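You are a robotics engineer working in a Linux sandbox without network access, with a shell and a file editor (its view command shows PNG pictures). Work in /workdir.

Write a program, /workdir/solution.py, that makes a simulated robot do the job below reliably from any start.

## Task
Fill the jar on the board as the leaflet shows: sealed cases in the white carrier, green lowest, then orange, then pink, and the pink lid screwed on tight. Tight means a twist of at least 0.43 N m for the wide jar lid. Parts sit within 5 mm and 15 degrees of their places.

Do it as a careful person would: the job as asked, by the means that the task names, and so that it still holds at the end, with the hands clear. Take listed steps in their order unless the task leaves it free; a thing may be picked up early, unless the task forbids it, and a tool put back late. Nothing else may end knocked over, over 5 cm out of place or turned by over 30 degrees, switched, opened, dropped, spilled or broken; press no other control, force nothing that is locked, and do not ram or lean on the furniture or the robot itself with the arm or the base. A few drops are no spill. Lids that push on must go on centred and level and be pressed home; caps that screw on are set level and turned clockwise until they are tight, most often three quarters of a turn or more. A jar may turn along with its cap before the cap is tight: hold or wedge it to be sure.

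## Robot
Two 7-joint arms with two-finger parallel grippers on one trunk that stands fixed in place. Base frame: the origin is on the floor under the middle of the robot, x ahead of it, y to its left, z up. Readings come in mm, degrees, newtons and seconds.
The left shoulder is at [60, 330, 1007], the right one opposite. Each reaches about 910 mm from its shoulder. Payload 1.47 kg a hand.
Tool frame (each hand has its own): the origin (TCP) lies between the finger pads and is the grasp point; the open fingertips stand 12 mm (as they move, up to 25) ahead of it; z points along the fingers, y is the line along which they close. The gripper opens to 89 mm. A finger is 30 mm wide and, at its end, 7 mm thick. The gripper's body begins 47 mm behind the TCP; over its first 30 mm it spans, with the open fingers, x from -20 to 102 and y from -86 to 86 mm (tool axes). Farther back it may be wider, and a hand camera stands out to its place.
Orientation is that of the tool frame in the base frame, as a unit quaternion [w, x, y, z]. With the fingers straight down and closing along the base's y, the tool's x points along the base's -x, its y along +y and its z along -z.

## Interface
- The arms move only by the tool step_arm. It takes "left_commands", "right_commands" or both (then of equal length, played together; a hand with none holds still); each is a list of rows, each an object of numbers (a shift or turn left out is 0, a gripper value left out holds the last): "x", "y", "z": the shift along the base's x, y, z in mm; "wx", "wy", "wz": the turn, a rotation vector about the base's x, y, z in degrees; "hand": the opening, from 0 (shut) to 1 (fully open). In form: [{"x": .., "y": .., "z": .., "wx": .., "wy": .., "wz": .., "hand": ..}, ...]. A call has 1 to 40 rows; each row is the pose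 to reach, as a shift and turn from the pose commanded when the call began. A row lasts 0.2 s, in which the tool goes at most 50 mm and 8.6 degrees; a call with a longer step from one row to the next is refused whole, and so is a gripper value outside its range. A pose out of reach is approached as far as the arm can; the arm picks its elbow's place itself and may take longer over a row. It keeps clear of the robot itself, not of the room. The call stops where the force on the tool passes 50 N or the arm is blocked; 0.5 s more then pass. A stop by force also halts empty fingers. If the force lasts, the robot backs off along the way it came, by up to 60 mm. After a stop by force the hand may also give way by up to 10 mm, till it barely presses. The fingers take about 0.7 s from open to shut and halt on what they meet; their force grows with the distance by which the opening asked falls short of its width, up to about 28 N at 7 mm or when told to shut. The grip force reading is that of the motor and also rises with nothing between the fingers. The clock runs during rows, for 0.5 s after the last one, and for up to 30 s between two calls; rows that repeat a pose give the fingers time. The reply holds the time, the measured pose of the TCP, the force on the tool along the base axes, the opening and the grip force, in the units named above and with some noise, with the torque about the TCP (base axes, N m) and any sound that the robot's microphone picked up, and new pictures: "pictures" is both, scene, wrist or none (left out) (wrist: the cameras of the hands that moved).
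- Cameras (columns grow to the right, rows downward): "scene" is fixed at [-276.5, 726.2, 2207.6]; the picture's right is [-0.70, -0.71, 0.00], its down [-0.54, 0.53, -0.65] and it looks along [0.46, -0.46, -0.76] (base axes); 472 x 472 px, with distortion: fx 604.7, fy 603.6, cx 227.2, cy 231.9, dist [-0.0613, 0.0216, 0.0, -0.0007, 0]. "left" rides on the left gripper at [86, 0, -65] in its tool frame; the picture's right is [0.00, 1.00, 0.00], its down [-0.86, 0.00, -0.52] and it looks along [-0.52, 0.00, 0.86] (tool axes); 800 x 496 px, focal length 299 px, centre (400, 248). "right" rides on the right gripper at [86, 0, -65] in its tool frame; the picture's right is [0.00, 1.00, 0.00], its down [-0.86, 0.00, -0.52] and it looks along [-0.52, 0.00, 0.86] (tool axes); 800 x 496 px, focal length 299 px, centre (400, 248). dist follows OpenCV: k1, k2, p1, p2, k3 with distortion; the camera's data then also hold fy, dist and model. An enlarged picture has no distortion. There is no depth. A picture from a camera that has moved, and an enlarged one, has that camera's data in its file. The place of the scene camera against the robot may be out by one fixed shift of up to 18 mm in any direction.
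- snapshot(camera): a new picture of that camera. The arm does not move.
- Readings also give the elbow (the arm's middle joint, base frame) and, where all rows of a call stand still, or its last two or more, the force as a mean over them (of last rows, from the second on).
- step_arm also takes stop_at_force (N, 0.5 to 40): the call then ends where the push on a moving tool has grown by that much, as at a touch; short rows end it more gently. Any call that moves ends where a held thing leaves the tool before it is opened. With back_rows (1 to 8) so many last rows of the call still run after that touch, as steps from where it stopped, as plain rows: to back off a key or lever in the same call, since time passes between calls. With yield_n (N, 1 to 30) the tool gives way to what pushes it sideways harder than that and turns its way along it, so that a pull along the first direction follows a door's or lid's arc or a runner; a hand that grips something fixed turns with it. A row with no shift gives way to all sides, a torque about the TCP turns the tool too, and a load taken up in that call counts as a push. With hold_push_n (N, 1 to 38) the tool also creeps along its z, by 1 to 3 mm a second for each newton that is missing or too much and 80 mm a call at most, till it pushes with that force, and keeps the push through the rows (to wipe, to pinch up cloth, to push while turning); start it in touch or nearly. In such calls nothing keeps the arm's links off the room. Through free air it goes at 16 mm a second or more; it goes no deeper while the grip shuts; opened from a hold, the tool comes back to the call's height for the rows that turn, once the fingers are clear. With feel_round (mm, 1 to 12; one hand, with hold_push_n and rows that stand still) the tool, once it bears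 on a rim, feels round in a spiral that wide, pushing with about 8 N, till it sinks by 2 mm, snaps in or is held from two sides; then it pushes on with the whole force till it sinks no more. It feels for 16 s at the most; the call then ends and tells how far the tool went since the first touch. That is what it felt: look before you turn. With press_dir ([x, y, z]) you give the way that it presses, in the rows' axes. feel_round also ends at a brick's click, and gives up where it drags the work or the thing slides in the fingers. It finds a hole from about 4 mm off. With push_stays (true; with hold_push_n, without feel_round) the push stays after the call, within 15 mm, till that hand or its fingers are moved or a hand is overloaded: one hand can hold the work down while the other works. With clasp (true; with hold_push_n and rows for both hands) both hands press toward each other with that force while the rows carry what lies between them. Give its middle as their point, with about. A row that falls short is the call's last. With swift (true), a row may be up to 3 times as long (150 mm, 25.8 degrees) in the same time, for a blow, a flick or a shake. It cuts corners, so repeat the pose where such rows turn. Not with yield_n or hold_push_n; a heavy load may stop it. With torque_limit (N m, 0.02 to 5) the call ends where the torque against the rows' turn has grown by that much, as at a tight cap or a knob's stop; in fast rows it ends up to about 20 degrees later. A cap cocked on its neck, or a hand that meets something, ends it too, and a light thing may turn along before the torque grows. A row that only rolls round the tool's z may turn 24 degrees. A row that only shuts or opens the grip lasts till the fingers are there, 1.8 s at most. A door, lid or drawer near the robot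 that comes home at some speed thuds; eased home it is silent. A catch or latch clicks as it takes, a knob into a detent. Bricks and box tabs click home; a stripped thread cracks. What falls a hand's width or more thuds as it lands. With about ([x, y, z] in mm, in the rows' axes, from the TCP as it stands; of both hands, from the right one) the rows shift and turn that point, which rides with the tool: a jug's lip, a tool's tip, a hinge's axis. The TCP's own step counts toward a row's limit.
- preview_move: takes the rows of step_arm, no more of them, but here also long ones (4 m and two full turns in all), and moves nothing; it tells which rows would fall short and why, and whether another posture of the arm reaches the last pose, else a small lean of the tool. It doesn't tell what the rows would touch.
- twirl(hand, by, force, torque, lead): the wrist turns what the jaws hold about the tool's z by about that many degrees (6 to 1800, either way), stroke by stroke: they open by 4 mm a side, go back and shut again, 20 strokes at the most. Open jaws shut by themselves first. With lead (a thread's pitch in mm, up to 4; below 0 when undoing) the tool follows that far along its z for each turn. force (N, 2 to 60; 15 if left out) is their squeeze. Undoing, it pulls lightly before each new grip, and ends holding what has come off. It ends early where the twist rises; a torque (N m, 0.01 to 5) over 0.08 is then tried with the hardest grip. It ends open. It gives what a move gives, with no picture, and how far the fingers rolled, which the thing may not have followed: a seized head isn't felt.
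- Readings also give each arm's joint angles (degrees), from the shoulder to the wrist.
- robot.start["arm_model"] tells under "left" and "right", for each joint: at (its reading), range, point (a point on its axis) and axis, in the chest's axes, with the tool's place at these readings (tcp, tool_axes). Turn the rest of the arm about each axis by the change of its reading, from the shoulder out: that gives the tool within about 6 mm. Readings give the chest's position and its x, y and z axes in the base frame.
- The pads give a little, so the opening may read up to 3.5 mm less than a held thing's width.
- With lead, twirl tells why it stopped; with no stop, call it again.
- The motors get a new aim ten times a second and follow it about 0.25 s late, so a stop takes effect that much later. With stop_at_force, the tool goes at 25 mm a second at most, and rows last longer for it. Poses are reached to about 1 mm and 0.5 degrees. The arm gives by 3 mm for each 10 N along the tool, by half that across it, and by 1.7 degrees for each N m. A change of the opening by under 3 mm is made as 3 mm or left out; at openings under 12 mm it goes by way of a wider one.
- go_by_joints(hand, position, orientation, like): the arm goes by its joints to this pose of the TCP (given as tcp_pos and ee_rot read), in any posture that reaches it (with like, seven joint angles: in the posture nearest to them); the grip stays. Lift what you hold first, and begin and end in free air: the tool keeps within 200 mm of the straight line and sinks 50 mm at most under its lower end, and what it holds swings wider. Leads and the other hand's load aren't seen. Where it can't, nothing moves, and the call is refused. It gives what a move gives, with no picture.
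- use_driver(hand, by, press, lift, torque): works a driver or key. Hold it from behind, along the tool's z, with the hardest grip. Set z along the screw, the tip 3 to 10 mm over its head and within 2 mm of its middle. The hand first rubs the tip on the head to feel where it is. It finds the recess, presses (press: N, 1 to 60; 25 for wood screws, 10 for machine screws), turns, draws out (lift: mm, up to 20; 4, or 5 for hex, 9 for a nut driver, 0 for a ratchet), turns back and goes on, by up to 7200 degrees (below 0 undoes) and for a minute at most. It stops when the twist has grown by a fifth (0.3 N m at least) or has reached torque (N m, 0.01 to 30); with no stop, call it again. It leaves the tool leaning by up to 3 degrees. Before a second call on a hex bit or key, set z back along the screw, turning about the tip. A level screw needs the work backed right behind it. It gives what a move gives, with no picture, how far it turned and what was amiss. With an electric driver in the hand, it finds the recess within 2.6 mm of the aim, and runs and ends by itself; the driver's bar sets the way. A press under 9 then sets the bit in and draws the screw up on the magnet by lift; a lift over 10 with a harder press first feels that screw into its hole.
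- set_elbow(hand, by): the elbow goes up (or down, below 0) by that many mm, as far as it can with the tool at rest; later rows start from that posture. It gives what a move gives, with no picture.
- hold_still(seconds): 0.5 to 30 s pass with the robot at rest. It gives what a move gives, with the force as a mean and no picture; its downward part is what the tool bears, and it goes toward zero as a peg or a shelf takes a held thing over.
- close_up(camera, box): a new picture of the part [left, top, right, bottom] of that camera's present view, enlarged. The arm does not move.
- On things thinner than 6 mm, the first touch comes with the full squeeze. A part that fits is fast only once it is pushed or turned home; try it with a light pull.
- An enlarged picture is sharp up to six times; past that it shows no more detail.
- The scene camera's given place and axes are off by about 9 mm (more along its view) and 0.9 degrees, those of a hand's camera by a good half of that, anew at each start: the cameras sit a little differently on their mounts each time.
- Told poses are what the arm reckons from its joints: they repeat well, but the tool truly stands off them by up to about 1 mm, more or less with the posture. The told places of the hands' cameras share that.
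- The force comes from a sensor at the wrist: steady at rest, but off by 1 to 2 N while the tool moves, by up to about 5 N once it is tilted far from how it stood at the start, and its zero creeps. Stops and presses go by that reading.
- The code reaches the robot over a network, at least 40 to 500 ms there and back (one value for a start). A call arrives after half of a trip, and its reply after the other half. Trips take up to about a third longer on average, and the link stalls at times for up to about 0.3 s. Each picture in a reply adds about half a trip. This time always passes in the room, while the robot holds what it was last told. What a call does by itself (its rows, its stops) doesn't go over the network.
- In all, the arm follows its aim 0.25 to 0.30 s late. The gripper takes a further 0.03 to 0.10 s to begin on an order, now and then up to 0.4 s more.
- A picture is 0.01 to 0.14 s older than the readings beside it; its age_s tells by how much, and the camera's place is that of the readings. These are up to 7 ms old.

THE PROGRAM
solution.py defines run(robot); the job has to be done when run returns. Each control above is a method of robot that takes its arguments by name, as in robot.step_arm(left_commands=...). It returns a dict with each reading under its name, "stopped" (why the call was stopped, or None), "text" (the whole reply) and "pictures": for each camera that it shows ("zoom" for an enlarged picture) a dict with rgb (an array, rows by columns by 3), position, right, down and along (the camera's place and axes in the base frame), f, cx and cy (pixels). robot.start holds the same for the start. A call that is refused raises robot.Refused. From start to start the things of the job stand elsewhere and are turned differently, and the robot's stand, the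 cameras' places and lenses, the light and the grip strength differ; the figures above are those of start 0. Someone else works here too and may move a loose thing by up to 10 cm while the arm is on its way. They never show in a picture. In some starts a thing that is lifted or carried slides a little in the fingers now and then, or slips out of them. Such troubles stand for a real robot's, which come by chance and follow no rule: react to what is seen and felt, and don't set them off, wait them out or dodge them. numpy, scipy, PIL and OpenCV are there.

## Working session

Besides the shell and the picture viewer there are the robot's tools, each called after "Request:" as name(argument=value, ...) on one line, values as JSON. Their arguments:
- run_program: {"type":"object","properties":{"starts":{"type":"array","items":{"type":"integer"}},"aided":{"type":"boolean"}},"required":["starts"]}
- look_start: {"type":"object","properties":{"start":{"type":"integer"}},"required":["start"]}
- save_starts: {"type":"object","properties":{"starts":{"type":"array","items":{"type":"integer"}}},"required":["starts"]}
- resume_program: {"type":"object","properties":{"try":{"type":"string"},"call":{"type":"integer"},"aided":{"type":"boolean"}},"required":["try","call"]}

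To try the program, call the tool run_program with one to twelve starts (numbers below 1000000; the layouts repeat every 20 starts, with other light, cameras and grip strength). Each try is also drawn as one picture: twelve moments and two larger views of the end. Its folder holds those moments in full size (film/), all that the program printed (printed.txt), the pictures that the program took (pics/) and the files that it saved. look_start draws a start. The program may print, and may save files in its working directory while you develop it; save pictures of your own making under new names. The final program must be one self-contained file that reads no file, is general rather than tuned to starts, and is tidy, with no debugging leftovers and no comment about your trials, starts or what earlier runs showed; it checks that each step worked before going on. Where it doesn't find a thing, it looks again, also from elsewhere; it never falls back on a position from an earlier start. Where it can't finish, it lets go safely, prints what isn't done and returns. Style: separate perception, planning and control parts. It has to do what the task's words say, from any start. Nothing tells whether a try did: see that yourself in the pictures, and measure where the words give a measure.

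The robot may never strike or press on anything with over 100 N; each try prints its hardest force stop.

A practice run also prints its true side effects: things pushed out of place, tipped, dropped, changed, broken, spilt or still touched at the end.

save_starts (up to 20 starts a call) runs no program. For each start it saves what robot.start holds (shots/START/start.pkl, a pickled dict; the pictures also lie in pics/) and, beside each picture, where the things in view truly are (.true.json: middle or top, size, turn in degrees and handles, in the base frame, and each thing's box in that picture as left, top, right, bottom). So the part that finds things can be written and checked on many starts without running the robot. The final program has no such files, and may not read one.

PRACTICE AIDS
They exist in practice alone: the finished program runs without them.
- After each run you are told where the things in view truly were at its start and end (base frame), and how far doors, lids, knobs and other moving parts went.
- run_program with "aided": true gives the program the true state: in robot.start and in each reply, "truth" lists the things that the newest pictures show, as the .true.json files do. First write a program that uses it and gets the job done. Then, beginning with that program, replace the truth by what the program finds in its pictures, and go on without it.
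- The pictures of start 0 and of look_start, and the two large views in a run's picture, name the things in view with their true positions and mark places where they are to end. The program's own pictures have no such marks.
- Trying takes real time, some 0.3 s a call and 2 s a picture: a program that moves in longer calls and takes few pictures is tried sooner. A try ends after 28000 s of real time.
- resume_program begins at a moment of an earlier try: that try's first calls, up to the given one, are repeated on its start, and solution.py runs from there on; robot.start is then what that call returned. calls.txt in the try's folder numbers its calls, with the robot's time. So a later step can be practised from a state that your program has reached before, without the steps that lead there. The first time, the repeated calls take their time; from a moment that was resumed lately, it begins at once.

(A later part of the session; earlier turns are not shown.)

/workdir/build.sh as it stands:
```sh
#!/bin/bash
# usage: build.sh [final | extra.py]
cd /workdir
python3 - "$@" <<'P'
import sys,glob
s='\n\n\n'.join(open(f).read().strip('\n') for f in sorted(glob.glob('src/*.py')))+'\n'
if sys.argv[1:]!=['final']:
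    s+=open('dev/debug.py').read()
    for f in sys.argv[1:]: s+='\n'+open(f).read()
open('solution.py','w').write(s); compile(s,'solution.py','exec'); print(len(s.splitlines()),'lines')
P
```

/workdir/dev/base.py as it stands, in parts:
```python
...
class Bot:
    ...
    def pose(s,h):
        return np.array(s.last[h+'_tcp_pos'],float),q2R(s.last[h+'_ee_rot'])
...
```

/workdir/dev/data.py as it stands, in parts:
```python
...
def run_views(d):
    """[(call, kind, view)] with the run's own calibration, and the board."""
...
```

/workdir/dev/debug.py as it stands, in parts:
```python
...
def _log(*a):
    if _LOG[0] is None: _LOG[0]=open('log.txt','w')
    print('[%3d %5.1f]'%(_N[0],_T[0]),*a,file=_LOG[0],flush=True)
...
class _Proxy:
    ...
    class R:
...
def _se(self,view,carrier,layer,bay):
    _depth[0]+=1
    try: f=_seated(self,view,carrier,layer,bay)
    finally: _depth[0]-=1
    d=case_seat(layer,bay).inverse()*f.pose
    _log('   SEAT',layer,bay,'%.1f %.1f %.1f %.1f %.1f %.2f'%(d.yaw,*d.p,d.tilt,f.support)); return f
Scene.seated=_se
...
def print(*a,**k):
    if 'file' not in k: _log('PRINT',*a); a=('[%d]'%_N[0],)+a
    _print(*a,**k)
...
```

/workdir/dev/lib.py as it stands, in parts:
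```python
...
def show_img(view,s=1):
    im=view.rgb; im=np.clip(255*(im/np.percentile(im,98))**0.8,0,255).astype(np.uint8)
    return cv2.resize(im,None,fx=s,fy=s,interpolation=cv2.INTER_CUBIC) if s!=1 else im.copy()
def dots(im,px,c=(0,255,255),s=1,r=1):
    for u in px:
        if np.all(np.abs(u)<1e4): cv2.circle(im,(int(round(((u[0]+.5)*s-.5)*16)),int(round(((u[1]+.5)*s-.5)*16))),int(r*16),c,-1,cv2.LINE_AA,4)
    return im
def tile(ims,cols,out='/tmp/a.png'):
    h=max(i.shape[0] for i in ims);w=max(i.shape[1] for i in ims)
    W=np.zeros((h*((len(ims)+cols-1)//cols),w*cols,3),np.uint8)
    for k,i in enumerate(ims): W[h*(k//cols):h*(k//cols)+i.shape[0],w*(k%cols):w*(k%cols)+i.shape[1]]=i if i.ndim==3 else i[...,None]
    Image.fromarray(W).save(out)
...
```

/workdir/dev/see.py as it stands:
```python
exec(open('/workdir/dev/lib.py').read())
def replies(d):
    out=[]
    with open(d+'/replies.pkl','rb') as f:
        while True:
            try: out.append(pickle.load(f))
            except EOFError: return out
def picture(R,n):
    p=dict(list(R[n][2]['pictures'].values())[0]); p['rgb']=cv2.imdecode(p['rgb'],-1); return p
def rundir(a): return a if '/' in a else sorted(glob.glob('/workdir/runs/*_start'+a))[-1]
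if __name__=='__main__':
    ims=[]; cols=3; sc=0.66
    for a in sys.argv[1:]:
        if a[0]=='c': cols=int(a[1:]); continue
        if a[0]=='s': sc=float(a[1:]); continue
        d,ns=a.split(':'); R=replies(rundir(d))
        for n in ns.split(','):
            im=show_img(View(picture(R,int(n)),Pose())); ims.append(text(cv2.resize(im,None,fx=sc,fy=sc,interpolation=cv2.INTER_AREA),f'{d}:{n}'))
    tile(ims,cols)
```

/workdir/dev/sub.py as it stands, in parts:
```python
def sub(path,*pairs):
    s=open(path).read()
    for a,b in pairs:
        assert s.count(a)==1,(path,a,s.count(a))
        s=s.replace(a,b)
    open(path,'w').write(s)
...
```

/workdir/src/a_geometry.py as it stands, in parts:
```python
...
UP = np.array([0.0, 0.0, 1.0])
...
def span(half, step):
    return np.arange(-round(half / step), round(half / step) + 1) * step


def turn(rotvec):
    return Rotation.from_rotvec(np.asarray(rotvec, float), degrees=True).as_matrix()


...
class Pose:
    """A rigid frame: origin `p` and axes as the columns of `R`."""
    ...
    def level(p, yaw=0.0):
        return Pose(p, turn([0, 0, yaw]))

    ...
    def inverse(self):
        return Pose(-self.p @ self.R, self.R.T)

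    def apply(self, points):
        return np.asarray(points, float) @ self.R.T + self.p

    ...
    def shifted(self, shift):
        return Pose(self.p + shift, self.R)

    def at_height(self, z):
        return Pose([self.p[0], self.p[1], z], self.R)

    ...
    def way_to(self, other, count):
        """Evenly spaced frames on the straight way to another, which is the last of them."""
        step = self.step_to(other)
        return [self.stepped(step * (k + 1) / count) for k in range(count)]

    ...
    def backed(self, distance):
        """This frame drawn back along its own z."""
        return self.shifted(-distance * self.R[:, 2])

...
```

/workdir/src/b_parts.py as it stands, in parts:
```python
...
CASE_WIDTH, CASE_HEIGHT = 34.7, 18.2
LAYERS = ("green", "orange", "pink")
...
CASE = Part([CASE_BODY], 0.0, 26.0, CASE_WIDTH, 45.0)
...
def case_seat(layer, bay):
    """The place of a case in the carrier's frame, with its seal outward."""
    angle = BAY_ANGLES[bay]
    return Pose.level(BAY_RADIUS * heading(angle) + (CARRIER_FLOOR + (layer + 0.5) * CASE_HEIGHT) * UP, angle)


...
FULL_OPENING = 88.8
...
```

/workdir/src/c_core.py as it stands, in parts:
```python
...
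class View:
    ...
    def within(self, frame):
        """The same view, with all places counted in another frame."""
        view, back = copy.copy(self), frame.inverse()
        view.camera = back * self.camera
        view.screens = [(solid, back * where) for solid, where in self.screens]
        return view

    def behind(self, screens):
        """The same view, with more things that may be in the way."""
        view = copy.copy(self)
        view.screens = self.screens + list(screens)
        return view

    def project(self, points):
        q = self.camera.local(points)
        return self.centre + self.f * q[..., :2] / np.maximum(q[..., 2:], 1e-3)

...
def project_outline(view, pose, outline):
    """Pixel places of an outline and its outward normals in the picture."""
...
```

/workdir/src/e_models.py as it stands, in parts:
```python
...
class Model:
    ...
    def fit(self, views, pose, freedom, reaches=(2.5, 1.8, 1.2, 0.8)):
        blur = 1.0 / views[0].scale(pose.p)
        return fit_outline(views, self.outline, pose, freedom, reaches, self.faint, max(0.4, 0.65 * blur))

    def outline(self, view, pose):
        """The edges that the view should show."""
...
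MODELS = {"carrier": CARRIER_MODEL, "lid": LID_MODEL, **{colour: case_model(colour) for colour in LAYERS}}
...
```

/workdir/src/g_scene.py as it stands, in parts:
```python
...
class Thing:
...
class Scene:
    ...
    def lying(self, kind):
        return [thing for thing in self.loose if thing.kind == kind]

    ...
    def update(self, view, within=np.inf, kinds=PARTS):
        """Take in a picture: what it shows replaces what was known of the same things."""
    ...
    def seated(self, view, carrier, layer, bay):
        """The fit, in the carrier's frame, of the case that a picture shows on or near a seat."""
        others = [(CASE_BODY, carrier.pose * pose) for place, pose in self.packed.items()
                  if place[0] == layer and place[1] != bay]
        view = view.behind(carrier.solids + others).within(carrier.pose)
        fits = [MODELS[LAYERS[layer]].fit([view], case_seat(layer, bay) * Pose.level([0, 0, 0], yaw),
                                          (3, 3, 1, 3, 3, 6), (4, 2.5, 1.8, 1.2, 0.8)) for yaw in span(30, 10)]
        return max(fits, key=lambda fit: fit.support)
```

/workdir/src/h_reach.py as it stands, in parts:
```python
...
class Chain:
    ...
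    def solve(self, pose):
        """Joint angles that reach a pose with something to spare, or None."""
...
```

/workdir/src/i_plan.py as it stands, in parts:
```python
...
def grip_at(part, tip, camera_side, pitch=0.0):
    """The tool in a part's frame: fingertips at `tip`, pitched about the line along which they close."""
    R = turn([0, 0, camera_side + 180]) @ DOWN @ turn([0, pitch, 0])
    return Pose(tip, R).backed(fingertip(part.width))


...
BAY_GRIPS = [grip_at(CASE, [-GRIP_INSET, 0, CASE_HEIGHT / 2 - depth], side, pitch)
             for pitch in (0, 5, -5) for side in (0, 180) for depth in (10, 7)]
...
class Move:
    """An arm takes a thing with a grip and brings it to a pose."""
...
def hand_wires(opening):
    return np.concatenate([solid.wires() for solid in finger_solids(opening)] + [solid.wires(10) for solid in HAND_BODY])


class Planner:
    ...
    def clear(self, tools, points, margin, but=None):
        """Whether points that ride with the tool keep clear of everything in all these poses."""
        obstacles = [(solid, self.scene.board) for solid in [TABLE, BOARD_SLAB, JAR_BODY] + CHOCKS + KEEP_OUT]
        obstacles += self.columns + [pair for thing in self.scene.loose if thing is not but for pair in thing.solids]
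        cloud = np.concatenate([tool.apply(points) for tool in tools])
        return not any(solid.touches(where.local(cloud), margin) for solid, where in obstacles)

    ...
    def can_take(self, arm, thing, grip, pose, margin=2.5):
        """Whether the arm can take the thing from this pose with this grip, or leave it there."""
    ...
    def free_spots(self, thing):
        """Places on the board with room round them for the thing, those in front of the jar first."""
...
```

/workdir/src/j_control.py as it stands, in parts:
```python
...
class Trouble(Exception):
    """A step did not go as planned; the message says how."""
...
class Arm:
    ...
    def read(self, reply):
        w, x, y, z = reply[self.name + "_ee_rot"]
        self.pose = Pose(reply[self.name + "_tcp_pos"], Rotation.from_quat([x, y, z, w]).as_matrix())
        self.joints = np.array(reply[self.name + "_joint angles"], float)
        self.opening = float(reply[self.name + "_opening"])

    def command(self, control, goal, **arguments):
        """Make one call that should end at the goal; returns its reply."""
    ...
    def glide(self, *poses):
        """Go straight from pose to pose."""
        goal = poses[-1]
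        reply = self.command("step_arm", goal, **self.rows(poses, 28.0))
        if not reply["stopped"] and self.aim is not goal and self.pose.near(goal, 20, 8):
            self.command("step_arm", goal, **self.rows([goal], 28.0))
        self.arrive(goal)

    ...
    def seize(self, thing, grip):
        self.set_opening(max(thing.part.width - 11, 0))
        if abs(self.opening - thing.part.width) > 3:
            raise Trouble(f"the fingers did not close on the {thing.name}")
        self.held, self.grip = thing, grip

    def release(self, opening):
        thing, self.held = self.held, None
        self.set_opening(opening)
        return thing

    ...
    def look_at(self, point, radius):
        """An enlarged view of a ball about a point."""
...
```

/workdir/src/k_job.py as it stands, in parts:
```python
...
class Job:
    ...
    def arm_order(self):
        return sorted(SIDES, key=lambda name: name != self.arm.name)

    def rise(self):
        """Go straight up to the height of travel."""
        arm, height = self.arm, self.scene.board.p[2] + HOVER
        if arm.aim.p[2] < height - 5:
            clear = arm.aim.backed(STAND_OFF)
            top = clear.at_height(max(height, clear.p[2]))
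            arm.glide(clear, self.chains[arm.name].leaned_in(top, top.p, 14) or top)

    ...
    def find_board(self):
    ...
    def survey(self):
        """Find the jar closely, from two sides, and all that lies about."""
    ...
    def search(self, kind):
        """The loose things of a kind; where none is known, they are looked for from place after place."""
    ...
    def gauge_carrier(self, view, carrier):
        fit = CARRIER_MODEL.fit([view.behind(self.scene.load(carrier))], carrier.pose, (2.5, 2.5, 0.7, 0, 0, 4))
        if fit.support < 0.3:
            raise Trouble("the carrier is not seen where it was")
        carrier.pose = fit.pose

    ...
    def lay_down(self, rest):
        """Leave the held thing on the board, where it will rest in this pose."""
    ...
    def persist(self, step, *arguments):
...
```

View /tmp/a.png

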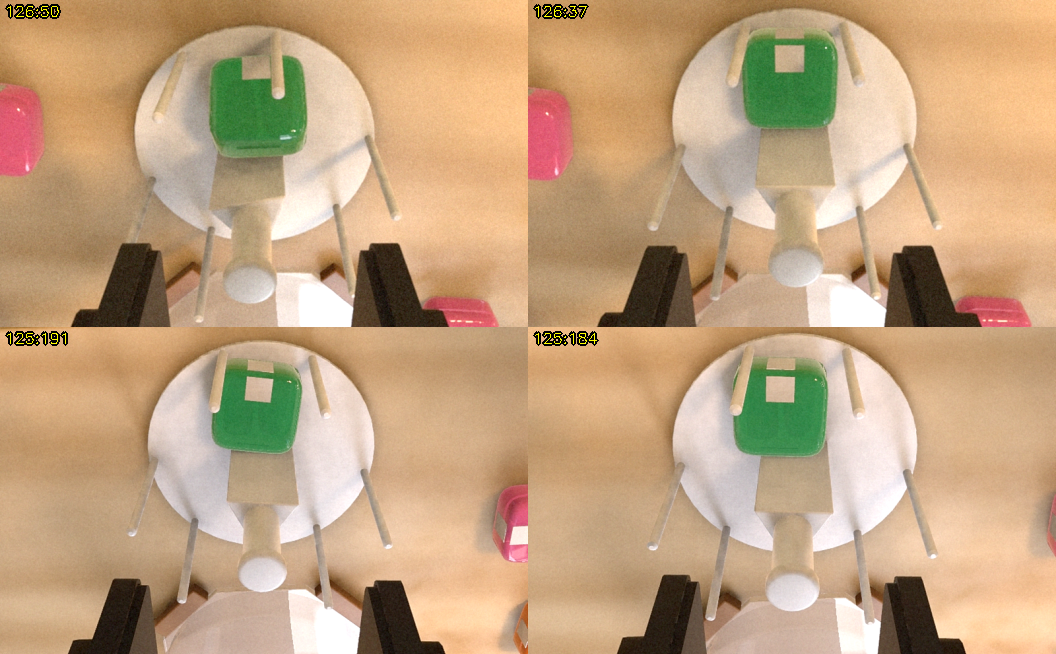

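```bash
cd /workdir; cat dev/drops.py; python3 - <<'E'
import glob,numpy as np
np.set_printoptions(suppress=True,precision=1,linewidth=200)
D={}
for f in sorted(glob.glob('runs/018_*/log.txt')):
    for l in open(f):
        if 'DROP' in l:
            w=l.split('DROP')[1].split(); D.setdefault(int(w[0]),[]).append(list(map(float,w[1:])))
for k,v in D.items():
    v=np.array(v); r=np.hypot(v[:,1],v[:,2])
    print(k,len(v),'mean x,y',v[:,1].mean().round(2),v[:,2].mean().round(2),'sd',v[:,1].std().round(2),v[:,2].std().round(2),'r sorted',np.sort(r)[-8:],'low sup',v[v[:,4]<0.45])
E
```

```text
import sys,glob,numpy as np
rows=[]
for d in sys.argv[1:]:
    r=[[float(x) for x in l.split('DROP')[1].split()] for l in open(d+'/log.txt') if 'DROP' in l]
    print(d,len(r)); rows+=r
R=np.array(rows); np.set_printoptions(precision=1,suppress=True,linewidth=200)
for v in sorted(set(R[:,0])):
    r=R[R[:,0]==v]; y=np.sort(np.abs(r[:,1]))
    print(int(v),len(r),'yaw rms %.1f'%np.sqrt((y**2).mean()),'top',y[-6:],'x %.1f±%.1f'%(r[:,2].mean(),r[:,2].std()),'y rms %.1f'%np.sqrt((r[:,3]**2).mean()),'max off',np.sort(np.hypot(r[:,2],r[:,3]))[-3:],'tilt max %.0f'%r[:,4].max(),'sup min %.2f'%r[:,5].min())
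0 45 mean x,y -0.13 -0.12 sd 0.97 1.61 r sorted [2.6 2.6 3.  3.1 3.5 3.8 3.9 4.7] low sup [[-7.3 -1.8 -3.5  1.2  0.3]]
1 44 mean x,y -0.32 -0.23 sd 1.18 2.15 r sorted [4.  4.2 4.5 4.6 4.6 4.6 5.3 5.4] low sup [[ 6.  -1.8  4.2  1.4  0.4]
 [-1.8 -1.9 -1.5  1.   0.2]
 [-7.2 -2.  -3.5  1.1  0.3]]
2 43 mean x,y -0.07 -0.1 sd 1.2 1.23 r sorted [2.3 2.3 2.4 2.4 2.6 2.8 3.1 4.4] low sup []
3 42 mean x,y -0.26 0.04 sd 1.15 1.74 r sorted [2.5 2.6 2.9 3.4 4.4 4.6 4.6 5. ] low sup []
```

```bash
cd /workdir; grep -H DROP runs/018_*/log.txt | awk '$NF<0.5' | cut -c1-120; cat dev/lib.py dev/data.py
```

```text
runs/018_start105/log.txt:[617 937.8] DROP 0 -4.3 -1.6 -4.4 1.4 0.48
runs/018_start106/log.txt:[172 283.4] DROP 0 -7.3 -1.8 -3.5 1.2 0.34
runs/018_start125/log.txt:[184 275.5] DROP 1 6.0 -1.8 4.2 1.4 0.40
runs/018_start145/log.txt:[236 354.1] DROP 1 -1.8 -1.9 -1.5 1.0 0.25
runs/018_start145/log.txt:[762 1121.1] DROP 1 -7.2 -2.0 -3.5 1.1 0.34
import sys,glob,pickle,os,time,json
for _f in sorted(glob.glob('/workdir/src/*.py')):
    exec(compile(open(_f).read(),_f,'exec'),globals())
from PIL import Image
np.set_printoptions(suppress=True,precision=2,linewidth=170)
def load(f): return pickle.load(open(f,'rb'))
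def told(p): return Pose(p['position'],Rotation.from_matrix(np.c_[p['right'],p['down'],p['along']]).as_matrix())
def show_img(view,s=1):
    im=view.rgb; im=np.clip(255*(im/np.percentile(im,98))**0.8,0,255).astype(np.uint8)
    return cv2.resize(im,None,fx=s,fy=s,interpolation=cv2.INTER_CUBIC) if s!=1 else im.copy()
def dots(im,px,c=(0,255,255),s=1,r=1):
    for u in px:
        if np.all(np.abs(u)<1e4): cv2.circle(im,(int(round(((u[0]+.5)*s-.5)*16)),int(round(((u[1]+.5)*s-.5)*16))),int(r*16),c,-1,cv2.LINE_AA,4)
    return im
def tile(ims,cols,out='/tmp/a.png'):
    h=max(i.shape[0] for i in ims);w=max(i.shape[1] for i in ims)
    W=np.zeros((h*((len(ims)+cols-1)//cols),w*cols,3),np.uint8)
    for k,i in enumerate(ims): W[h*(k//cols):h*(k//cols)+i.shape[0],w*(k%cols):w*(k%cols)+i.shape[1]]=i if i.ndim==3 else i[...,None]
    Image.fromarray(W).save(out)
def text(im,t,xy=(4,16),c=(255,255,0),s=0.5):
    cv2.putText(im,t,tuple(int(v) for v in xy),0,s,(0,0,0),3); cv2.putText(im,t,tuple(int(v) for v in xy),0,s,c,1); return im
def qpose(p,q): return Pose(p,Rotation.from_quat([*q[1:],q[0]]).as_matrix())
_mounts={}
def mount_of(d,h):
    f=f'{d}/{h}_mount.pkl'
    if not os.path.exists(f):
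        if os.path.exists(f'{d}/{h}_s0.pkl'): ps=[load(g) for g in (f'{d}/{h}_s0.pkl',f'{d}/{h}_s1.pkl') if os.path.exists(g)]
        else: ps=[load('/workdir/shots/%s/start.pkl'%d.split('start')[-1])['pictures'][h]]
        m=measure_mount(ps); pickle.dump((m.pose.p,m.pose.R),open(f,'wb'))
    return Pose(*load(f))
def dview(d,name,src='told'):
    p=load(f'{d}/{name}.pkl'); h=p['cam']
    T=told(p)*NOMINAL_MOUNT.inverse() if src=='told' else qpose(p[h+'_p'],p[h+'_q'])
    v=View(p,T*mount_of(d,h)); v.tool=T; return v
def truth(d,name): return [t for t in load(d+'/truth.pkl') if t['name']==name]
DS=['/workdir/runs/009_start%d'%n for n in(25,3,28,14)]
def rectify(v,pose,half,s=4,grid_=10,hy=None):
    hy=hy or half
    g=np.stack(np.meshgrid(np.arange(-half,half,1/s)+.5/s,-(np.arange(-hy,hy,1/s)+.5/s)),-1)
    im=sample(show_img(v),v.project(pose.apply(np.concatenate([g,g[...,:1]*0],-1)))).copy()
    if grid_:
        o=im.copy()
        for k in range(-int(half//grid_),int(half//grid_)+1):
            x=int((half+k*grid_)*s); cv2.line(o,(x,0),(x,im.shape[0]),(0,255,255),1)
            if k%2==0: cv2.putText(im,str(k*grid_),(x-8,10),0,.35,(255,0,0),1)
        for k in range(-int(hy//grid_),int(hy//grid_)+1):
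            y=int((hy-k*grid_)*s); cv2.line(o,(0,y),(im.shape[1],y),(0,255,255),1)
            if k%2==0: cv2.putText(im,str(k*grid_),(0,y+4),0,.35,(255,0,0),1)
        im=(im*.8+o*.2).astype(np.uint8)
    return im
def shot_truth(n):
    T={}
    for m in (n%20,n%20+20):
        for c in('scene','left','right'):
            t=json.load(open(f'/workdir/shots/{m}/pics/000_{c}.true.json'))
            for x in t['things']:
                k=(x['name'],)+tuple(np.round(x['centre']))
                if not any(k[0]==o[0] and np.linalg.norm(np.subtract(k[1:],o[1:]))<5 for o in T): T[k]=x
    return list(T.values())
def shot_view(n,h):
    s=load(f'/workdir/shots/{n}/start.pkl'); f=f'/workdir/shots/{n}/{h}_mount.pkl'
    if not os.path.exists(f):
        m=measure_mount([s['pictures'][h]]); pickle.dump((m.pose.p,m.pose.R),open(f,'wb'))
    T=qpose(s[h+'_tcp_pos'],s[h+'_ee_rot']); v=View(s['pictures'][h],T*Pose(*load(f))); v.tool=T; return v
def scatter(sets,xr,yr,size=700,step=0.25):
    im=np.full((size,size,3),255,np.uint8)
    f=lambda x,y:(int((x-xr[0])/(xr[1]-xr[0])*size),int(size-(y-yr[0])/(yr[1]-yr[0])*size))
    for x in np.arange(xr[0],xr[1],step): cv2.line(im,f(x,yr[0]),f(x,yr[1]),(220,220,220)); cv2.putText(im,'%.2f'%x,(f(x,0)[0],size-4),0,.35,(0,0,0))
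    for y in np.arange(yr[0],yr[1],step): cv2.line(im,f(xr[0],y),f(xr[1],y),(220,220,220)); cv2.putText(im,'%.2f'%y,(0,f(0,y)[1]),0,.35,(0,0,0))
    for c,X in sets:
        for x,y in X: cv2.circle(im,f(x,y),2,c,-1)
    return im
def descend(x,score,scales,steps=(0.6,0.3,0.3,0.15)):
    score(x,True); best=score(x)
    for st in steps:
        for k in x:
            for sg in(1,-1):
                moved=False
                while True:
                    y=dict(x); y[k]+=sg*st*scales.get(k,1); s=score(y)
                    if s<=best: break
                    best,x,moved=s,y,True
                if moved: break
        score(x,True); best=score(x)
    return x
exec(open('/workdir/dev/see.py').read().split("if __name__")[0])
def run_views(d):
    """[(call, kind, view)] with the run's own calibration, and the board."""
    R=replies(d); cks=sorted(glob.glob(d+'/ck/*.pkl'),key=lambda f:int(os.path.basename(f)[:-4]))
    if R[0][2].get('time_s',0)>0 or len(cks)<2: return [],None
    st=load(cks[1]); f=d+'/mounts.pkl'
    if not os.path.exists(f):
        M={}
        for h in SIDES:
            ps=[picture(R,n) for n,(c,kw,r) in enumerate(R[:13]) if c=='snapshot' and kw['camera']==h]
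            m=measure_mount(ps).pose; M[h]=(m.p,m.R)
        pickle.dump(M,open(f,'wb'))
    M=load(f); out=[]; op={}
    for n,(c,kw,r) in enumerate(R):
        if not isinstance(r,dict): continue
        for h in SIDES:
            if h+'_opening' in r: op[h]=r[h+'_opening']
        if c in('snapshot','close_up'):
            h=kw['camera']; p=picture(R,n); T=told(p)*NOMINAL_MOUNT.inverse()
            v=View(p,T*Pose(*M[h]),[(s,T) for s in finger_solids(op[h])],st['arms'][h]['board_chroma']); v.tool=T; v.opening=op[h]; v.arm=h
            out.append((n,c,v))
    return out,Pose(*st['scene']['board'][1:])
```

```bash
cd /workdir; cat > /tmp/seat.py <<'E'
exec(open('/workdir/dev/data.py').read())
import re
ims=[]
for st,call in ((105,617),(106,172),(125,184),(145,236),(145,762),(126,50)):
    d=f'/workdir/runs/018_start{st}'; V,board=run_views(d); v=[x for n,c,x in V if n==call][0]
    L=[l for l in open(d+'/log.txt') if l.startswith('[%3d '%call)]
    l=[x for x in L if "fit ['carrier']" in x][0]; m=re.search(r'sup \S+ \[(.*?)\] yaw (\S+)',l)
    car=Thing('carrier',Pose.level(list(map(float,m[1].split())),float(m[2])))
    best=None
    for bay in range(3):
        vv=v.behind(car.solids).within(car.pose)
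        seat=case_seat(0,bay)
        if (car.pose*seat).R[0,0]>-0.5: continue
        t=time.time()
        fits=[MODELS['green'].fit([vv],seat*Pose.level([x,y,0],yaw),(3,3,1,3,3,6),(4,2.5,1.8,1.2,0.8)) for x,y,yaw in [(0,0,a) for a in span(30,10)]+[(-2,s*4.5,a) for s in (1,-1) for a in (-10,0,10)]]
        print(st,call,time.time()-t)
        for f in sorted(fits,key=lambda f:-f.support)[:4]:
            e=seat.inverse()*f.pose; print('   ',fits.index(f),'%.2f'%f.support,e.p,'%.1f %.1f'%(e.yaw,e.tilt))
        f=max(fits,key=lambda f:f.support)
        im=show_img(v,2); dots(im,project_outline(vv,f.pose,MODELS['green'].outline(vv,f.pose))[0],s=2)
        c=(vv.project(f.pose.p)*2).astype(int); ims.append(im[max(c[1]-200,0):c[1]+200,c[0]-200:c[0]+200])
tile(ims,3)
E
python3 /tmp/seat.py
```

```text
105 617 0.4146108627319336
    12 0.74 [-1.6  -5.63  0.16] -0.3 0.6
    11 0.73 [-1.6  -5.6   0.15] -0.5 0.5
    10 0.73 [-1.61 -5.57  0.14] -0.6 0.5
    2 0.39 [-1.52 -3.64  0.09] -7.2 1.7
106 172 0.6125845909118652
    11 0.71 [-1.76 -5.59  0.09] 0.1 0.6
    10 0.71 [-1.77 -5.58  0.08] 0.0 0.6
    12 0.71 [-1.75 -5.6   0.1 ] 0.3 0.6
    2 0.34 [-1.66 -3.47  0.09] -7.3 1.2
125 184 0.6033754348754883
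    7 0.75 [-1.51  5.87  0.36] -0.1 0.2
    8 0.75 [-1.52  5.83  0.34] 0.1 0.3
    9 0.75 [-1.54  5.81  0.3 ] 0.2 0.3
    4 0.42 [-1.76  4.3   0.06] 5.6 1.6
145 236 0.5095717906951904
    12 0.73 [-1.7  -5.92  0.32] -0.8 1.0
    11 0.72 [-1.7  -5.9   0.31] -0.9 1.0
    10 0.72 [-1.71 -5.88  0.3 ] -1.0 1.0
    3 0.24 [-1.57 -0.24  0.24] -2.1 0.9
145 762 0.5912384986877441
    12 0.72 [-1.64 -5.6   0.31] 0.1 1.0
    11 0.72 [-1.64 -5.57  0.32] -0.0 0.9
    10 0.72 [-1.65 -5.54  0.3 ] -0.1 0.9
    2 0.34 [-1.56 -3.43  0.08] -7.5 1.2
126 50 0.6356949806213379
    9 0.33 [-3.09  1.98  0.06] 6.5 0.2
    8 0.27 [-3.11  3.19  0.06] -1.0 0.6
    7 0.25 [-3.21  3.45  0.04] -3.8 0.5
    4 0.19 [-0.95  2.12 -0.08] 6.4 0.1
```

View /tmp/a.png

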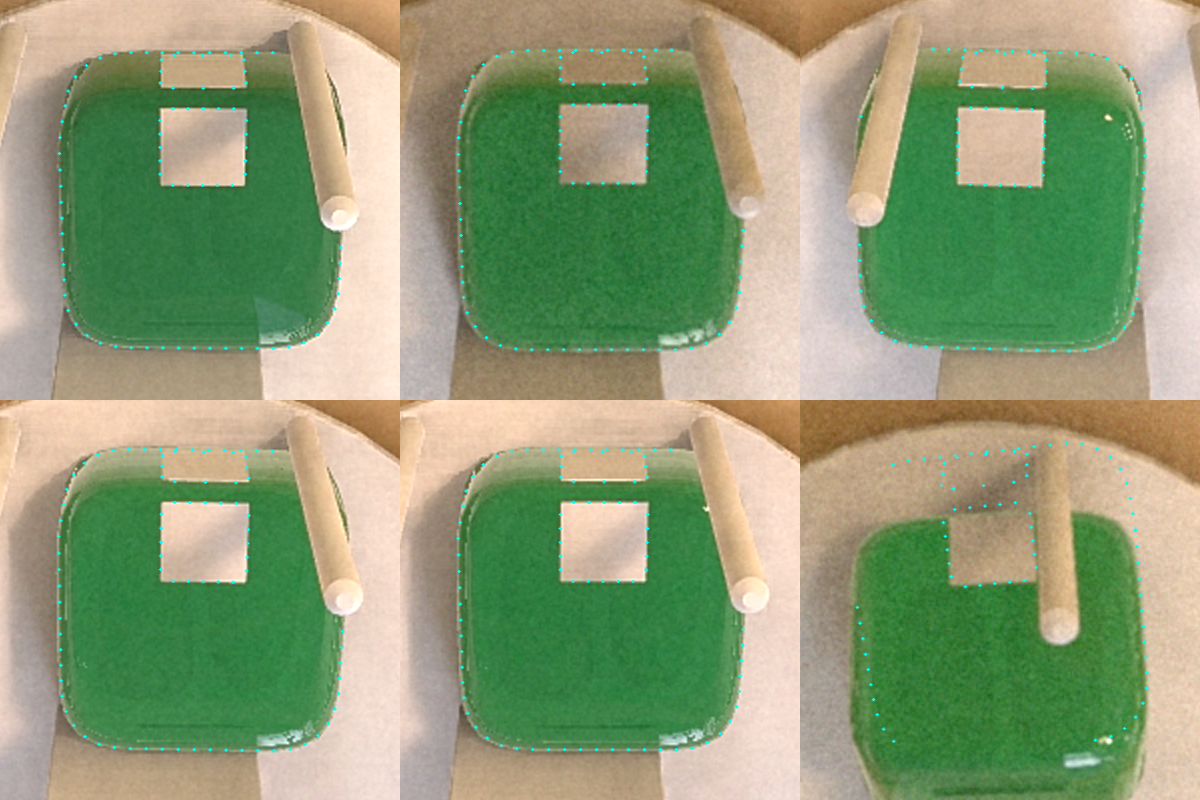

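```bash
cd /workdir; nproc; cat > dev/redrop.py <<'E'
exec(open('/workdir/dev/data.py').read())
import re,multiprocessing as mp
def one(d):
    V,board=run_views(d); V={n:x for n,c,x in V}; L=open(d+'/log.txt').read().split('\n'); out=[]
    for i,l in enumerate(L):
        if ' DROP ' in l or 'NUDGE' in l:
            call=int(l[1:].split()[0]); s=L[i-1].split('SEAT')[1].split(); bay=int(s[1])
            m=re.search(r'sup \S+ \[(.*?)\] yaw (\S+)',L[i-2]); car=Thing('carrier',Pose.level(list(map(float,m[1].split())),float(m[2])))
            vv=V[call].behind(car.solids).within(car.pose); seat=case_seat(0,bay)
            fits=[MODELS['green'].fit([vv],seat*Pose.level([x,y,0],yaw),(3,3,1,3,3,6),(4,2.5,1.8,1.2,0.8)) for x,y,yaw in [(0,0,a) for a in span(20,10)]+[(-1.5,s*5,0) for s in (1,-1)]]
            f=max(fits,key=lambda f:f.support); e=seat.inverse()*f.pose
            out.append((int(l.split('DROP')[1].split()[0]) if 'DROP' in l else -1,e.yaw,e.p[0],e.p[1],e.tilt,f.support,call))
    return out
with mp.Pool(3) as p: res=p.map(one,sys.argv[1:])
for d,r in zip(sys.argv[1:],res):
    r=np.array(r).reshape(-1,7); print(d,len(r),'mean y',r[r[:,0]>=0][:,3].mean().round(2))
R=np.array(sum(res,[])); pickle.dump(res,open('/tmp/redrop.pkl','wb')); np.set_printoptions(precision=1)
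for v in sorted(set(R[:,0])):
    r=R[R[:,0]==v]; y=np.sort(np.abs(r[:,1]))
    print(int(v),len(r),'yaw rms %.1f'%np.sqrt((y**2).mean()),'top',y[-3:],'x %.1f±%.1f'%(r[:,2].mean(),r[:,2].std()),'y rms %.1f'%np.sqrt((r[:,3]**2).mean()),'max off',np.sort(np.hypot(r[:,2],r[:,3]))[-8:],'sup min %.2f'%r[:,5].min())
E
OMP_NUM_THREADS=1 python3 dev/redrop.py runs/018_start*
```

```text
2
runs/018_start105 80 mean y 0.14
runs/018_start106 21 mean y -0.4
runs/018_start125 15 mean y -1.2
runs/018_start126 1 mean y 1.59
runs/018_start145 75 mean y -0.21
runs/018_start146 0 mean y nan
-1 18 yaw rms 1.6 top [0.8 2.7 6. ] x 0.1±0.8 y rms 1.6 max off [1.4 1.5 1.5 1.9 2.  2.4 3.6 4.4] sup min 0.71
0 45 yaw rms 3.2 top [6.9 7.7 7.8] x -0.0±1.0 y rms 1.8 max off [2.6 2.7 3.1 3.1 3.5 3.7 5.8 5.9] sup min 0.69
1 44 yaw rms 2.7 top [5.6 6.3 6.5] x -0.2±1.2 y rms 2.5 max off [4.6 4.6 4.8 5.3 5.4 5.8 6.  6.1] sup min 0.69
2 43 yaw rms 5.0 top [10.5 15.2 18.7] x 0.0±1.2 y rms 1.2 max off [2.3 2.3 2.5 2.5 2.7 2.7 3.2 4.4] sup min 0.67
3 42 yaw rms 2.8 top [6.1 6.1 9.7] x -0.2±1.2 y rms 1.8 max off [2.4 2.4 2.9 3.5 4.4 4.6 4.6 5.4] sup min 0.70/workdir/dev/redrop.py:16: RuntimeWarning: Mean of empty slice.
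  r=np.array(r).reshape(-1,7); print(d,len(r),'mean y',r[r[:,0]>=0][:,3].mean().round(2))
numpy/_core/_methods.py:144: RuntimeWarning: invalid value encountered in scalar divide
  ret = ret.dtype.type(ret / rcount)
```

```bash
cd /workdir; cat dev/sub.py; python3 - <<'E'
exec(open('dev/sub.py').read())
sub('src/g_scene.py',("""        fits = [MODELS[LAYERS[layer]].fit([view], case_seat(layer, bay) * Pose.level([0, 0, 0], yaw),
                                          (3, 3, 1, 3, 3, 6), (4, 2.5, 1.8, 1.2, 0.8)) for yaw in span(30, 10)]
""","""        starts = [Pose.level([0, 0, 0], yaw) for yaw in span(30, 10)] + [Pose([-1.5, y, 0]) for y in (-5, 5)]
        fits = [MODELS[LAYERS[layer]].fit([view], case_seat(layer, bay) * start, (3, 3, 1, 3, 3, 6),
                                          (4, 2.5, 1.8, 1.2, 0.8)) for start in starts]
"""))
E
cat > exp/drop4.py <<'E'
# depth, opening, pitch (inner edge lower), dx, loosen
VARIANTS=[(10,39.2,6,0,0),(10,39.2,-6,0,0),(10,39.2,0,1.3,0),(13,38.2,0,0.7,0),(10,39.2,12,0,0)]
DURATION=2400
def RESUME(robot):
    job=Job(_Proxy(robot,robot.start)); job.find_board(); job.survey(); sc=job.scene; P=job.planner
    car=sc.lying('carrier')[0]; Z=sc.board.p[2]
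    out=lambda side: grip_at(CASE,[-10,0,CASE_HEIGHT/2-9],side,-10 if side==0 else 10)
    choice={}
    def plan(cases):
        for a in job.arm_order():
          for c in cases:
            for g,side in ((BAY_GRIPS[0],0),(BAY_GRIPS[2],180)):
                if not P.can_take(a,c,g,c.pose): continue
                for b in range(3):
                    seat=car.pose*case_seat(0,b); j=job.chains[a].solve(seat*out(side)); j2=job.chains[a].solve((seat*g).shifted(90*UP))
                    if j is None or j2 is None or abs(j[6])>150: continue
                    saved=sc.loose; sc.loose=[t for t in saved if t is not c]
                    ok=P.clear([seat*out(side)],hand_wires(48),3,but=car); sc.loose=saved
                    if not ok: continue
                    for sp in sorted(itertools.islice(P.free_spots(c),200),key=lambda p:np.linalg.norm(p-seat.p))[:25]:
                        r=Pose(sp+9.1*UP,seat.R)
                        if P.can_take(a,c,g,r,5) and P.can_take(a,c,out(side),r,5) and P.clear((r*g).shifted(75*UP).way_to((seat*g).shifted(75*UP),6),hand_wires(40),5,but=car):
                            choice.update(bay=b,side=side); return Move(a,c,g,r)
    t0=_time.time(); k=0
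    up=lambda t,h=Z+125: t.at_height(h)
    for attempt in range(4):
      try:
        sc.packed={}
        m=job.persist(job.take,'green',plan); job.lay_down(m.goal); arm=job.arm; home=m.goal; side=choice['side']; bay=choice['bay']
        sc.loose=[t for t in sc.loose if t.kind!='carrier' and t is not m.thing]
        seat=car.pose*case_seat(0,bay)
        arm.glide(up(home*m.grip,Z+150),up(seat*m.grip,Z+150)); job.gauge_carrier(arm.look_at(car.middle,70),car); car.pose=car.pose.at_height(Z)
        arm.glide(up(home*m.grip,Z+150),up(home*m.grip,Z+65))
        th=Thing('green',home)
        while _time.time()-t0<DURATION:
            f=MODELS['green'].fit([arm.look_at(home.p,34)],home,(3,3,0.3,0,0,5),(4,2.5,1.8,1.2,0.8))
            if f.support<0.5: raise Trouble('lost at home')
            at=f.pose
            v=k%len(VARIANTS); k+=1; depth,op,pitch,dx,loosen=VARIANTS[v]
            seat=car.pose*case_seat(0,bay)
            g0=grip_at(CASE,[0,0,0],side); g=Pose([-4,0,CASE_HEIGHT/2-depth],turn([0,pitch,0]))*g0
            goal=seat*Pose([dx,0,0],turn([0,-pitch,0]))*g
            arm.glide((at*g).backed(16),at*g); arm.seize(th,g)
            arm.glide(up(at*g),up(goal),goal.at_height(Z+72+8),goal.at_height(Z+72))
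            if loosen: arm.command('step_arm',arm.aim,**{arm.name+'_commands':[{'hand':33.4/FULL_OPENING}]})
            arm.release(op)
            rows=arm.rows([up(goal,Z+150)],28.0); rows[arm.name+'_commands'][-1]['hand']=48/FULL_OPENING
            arm.command('step_arm',up(goal,Z+150),**rows)
            view=arm.look_at(car.pose.apply(30*UP),62)
            sc.packed={(0,bay):case_seat(0,bay)}
            job.gauge_carrier(view,car); car.pose=car.pose.at_height(Z)
            f=sc.seated(view,car,0,bay); d=case_seat(0,bay).inverse()*f.pose; sc.packed[0,bay]=f.pose
            _log('DROP',v,'%.1f %.1f %.1f %.1f %.2f'%(d.yaw,d.p[0],d.p[1],d.tilt,f.support))
            if f.support<0.45: return
            seat=car.pose*case_seat(0,bay)
            o=out(side); o2=Pose(o.p-[d.p[0],0,0],o.R); tool=seat*Pose([0,d.p[1]/3,0])*o
            arm.glide(tool.shifted(70*UP),tool.shifted(12*UP),tool); arm.seize(th,o2)
            arm.glide(up(tool),up(home*o2),(home*o2).shifted(10*UP),(home*o2).shifted(0.7*UP)); arm.release(45)
            arm.glide(up(home*m.grip,Z+65))
        return
      except Trouble as t:
        print('trouble',t); job.rise(); job.arm.held=None; sc.packed={}; sc.loose=[]; job.survey(); car=sc.lying('carrier')[0]
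E
./build.sh exp/drop4.py
```

```text
def sub(path,*pairs):
    s=open(path).read()
    for a,b in pairs:
        assert s.count(a)==1,(path,a,s.count(a))
        s=s.replace(a,b)
    open(path,'w').write(s)
def between(path,start,end,new):
    s=open(path).read(); a=s.index(start); b=s.index(end,a) if end else len(s)
    open(path,'w').write(s[:a]+new+s[b:])
1849 lines
```

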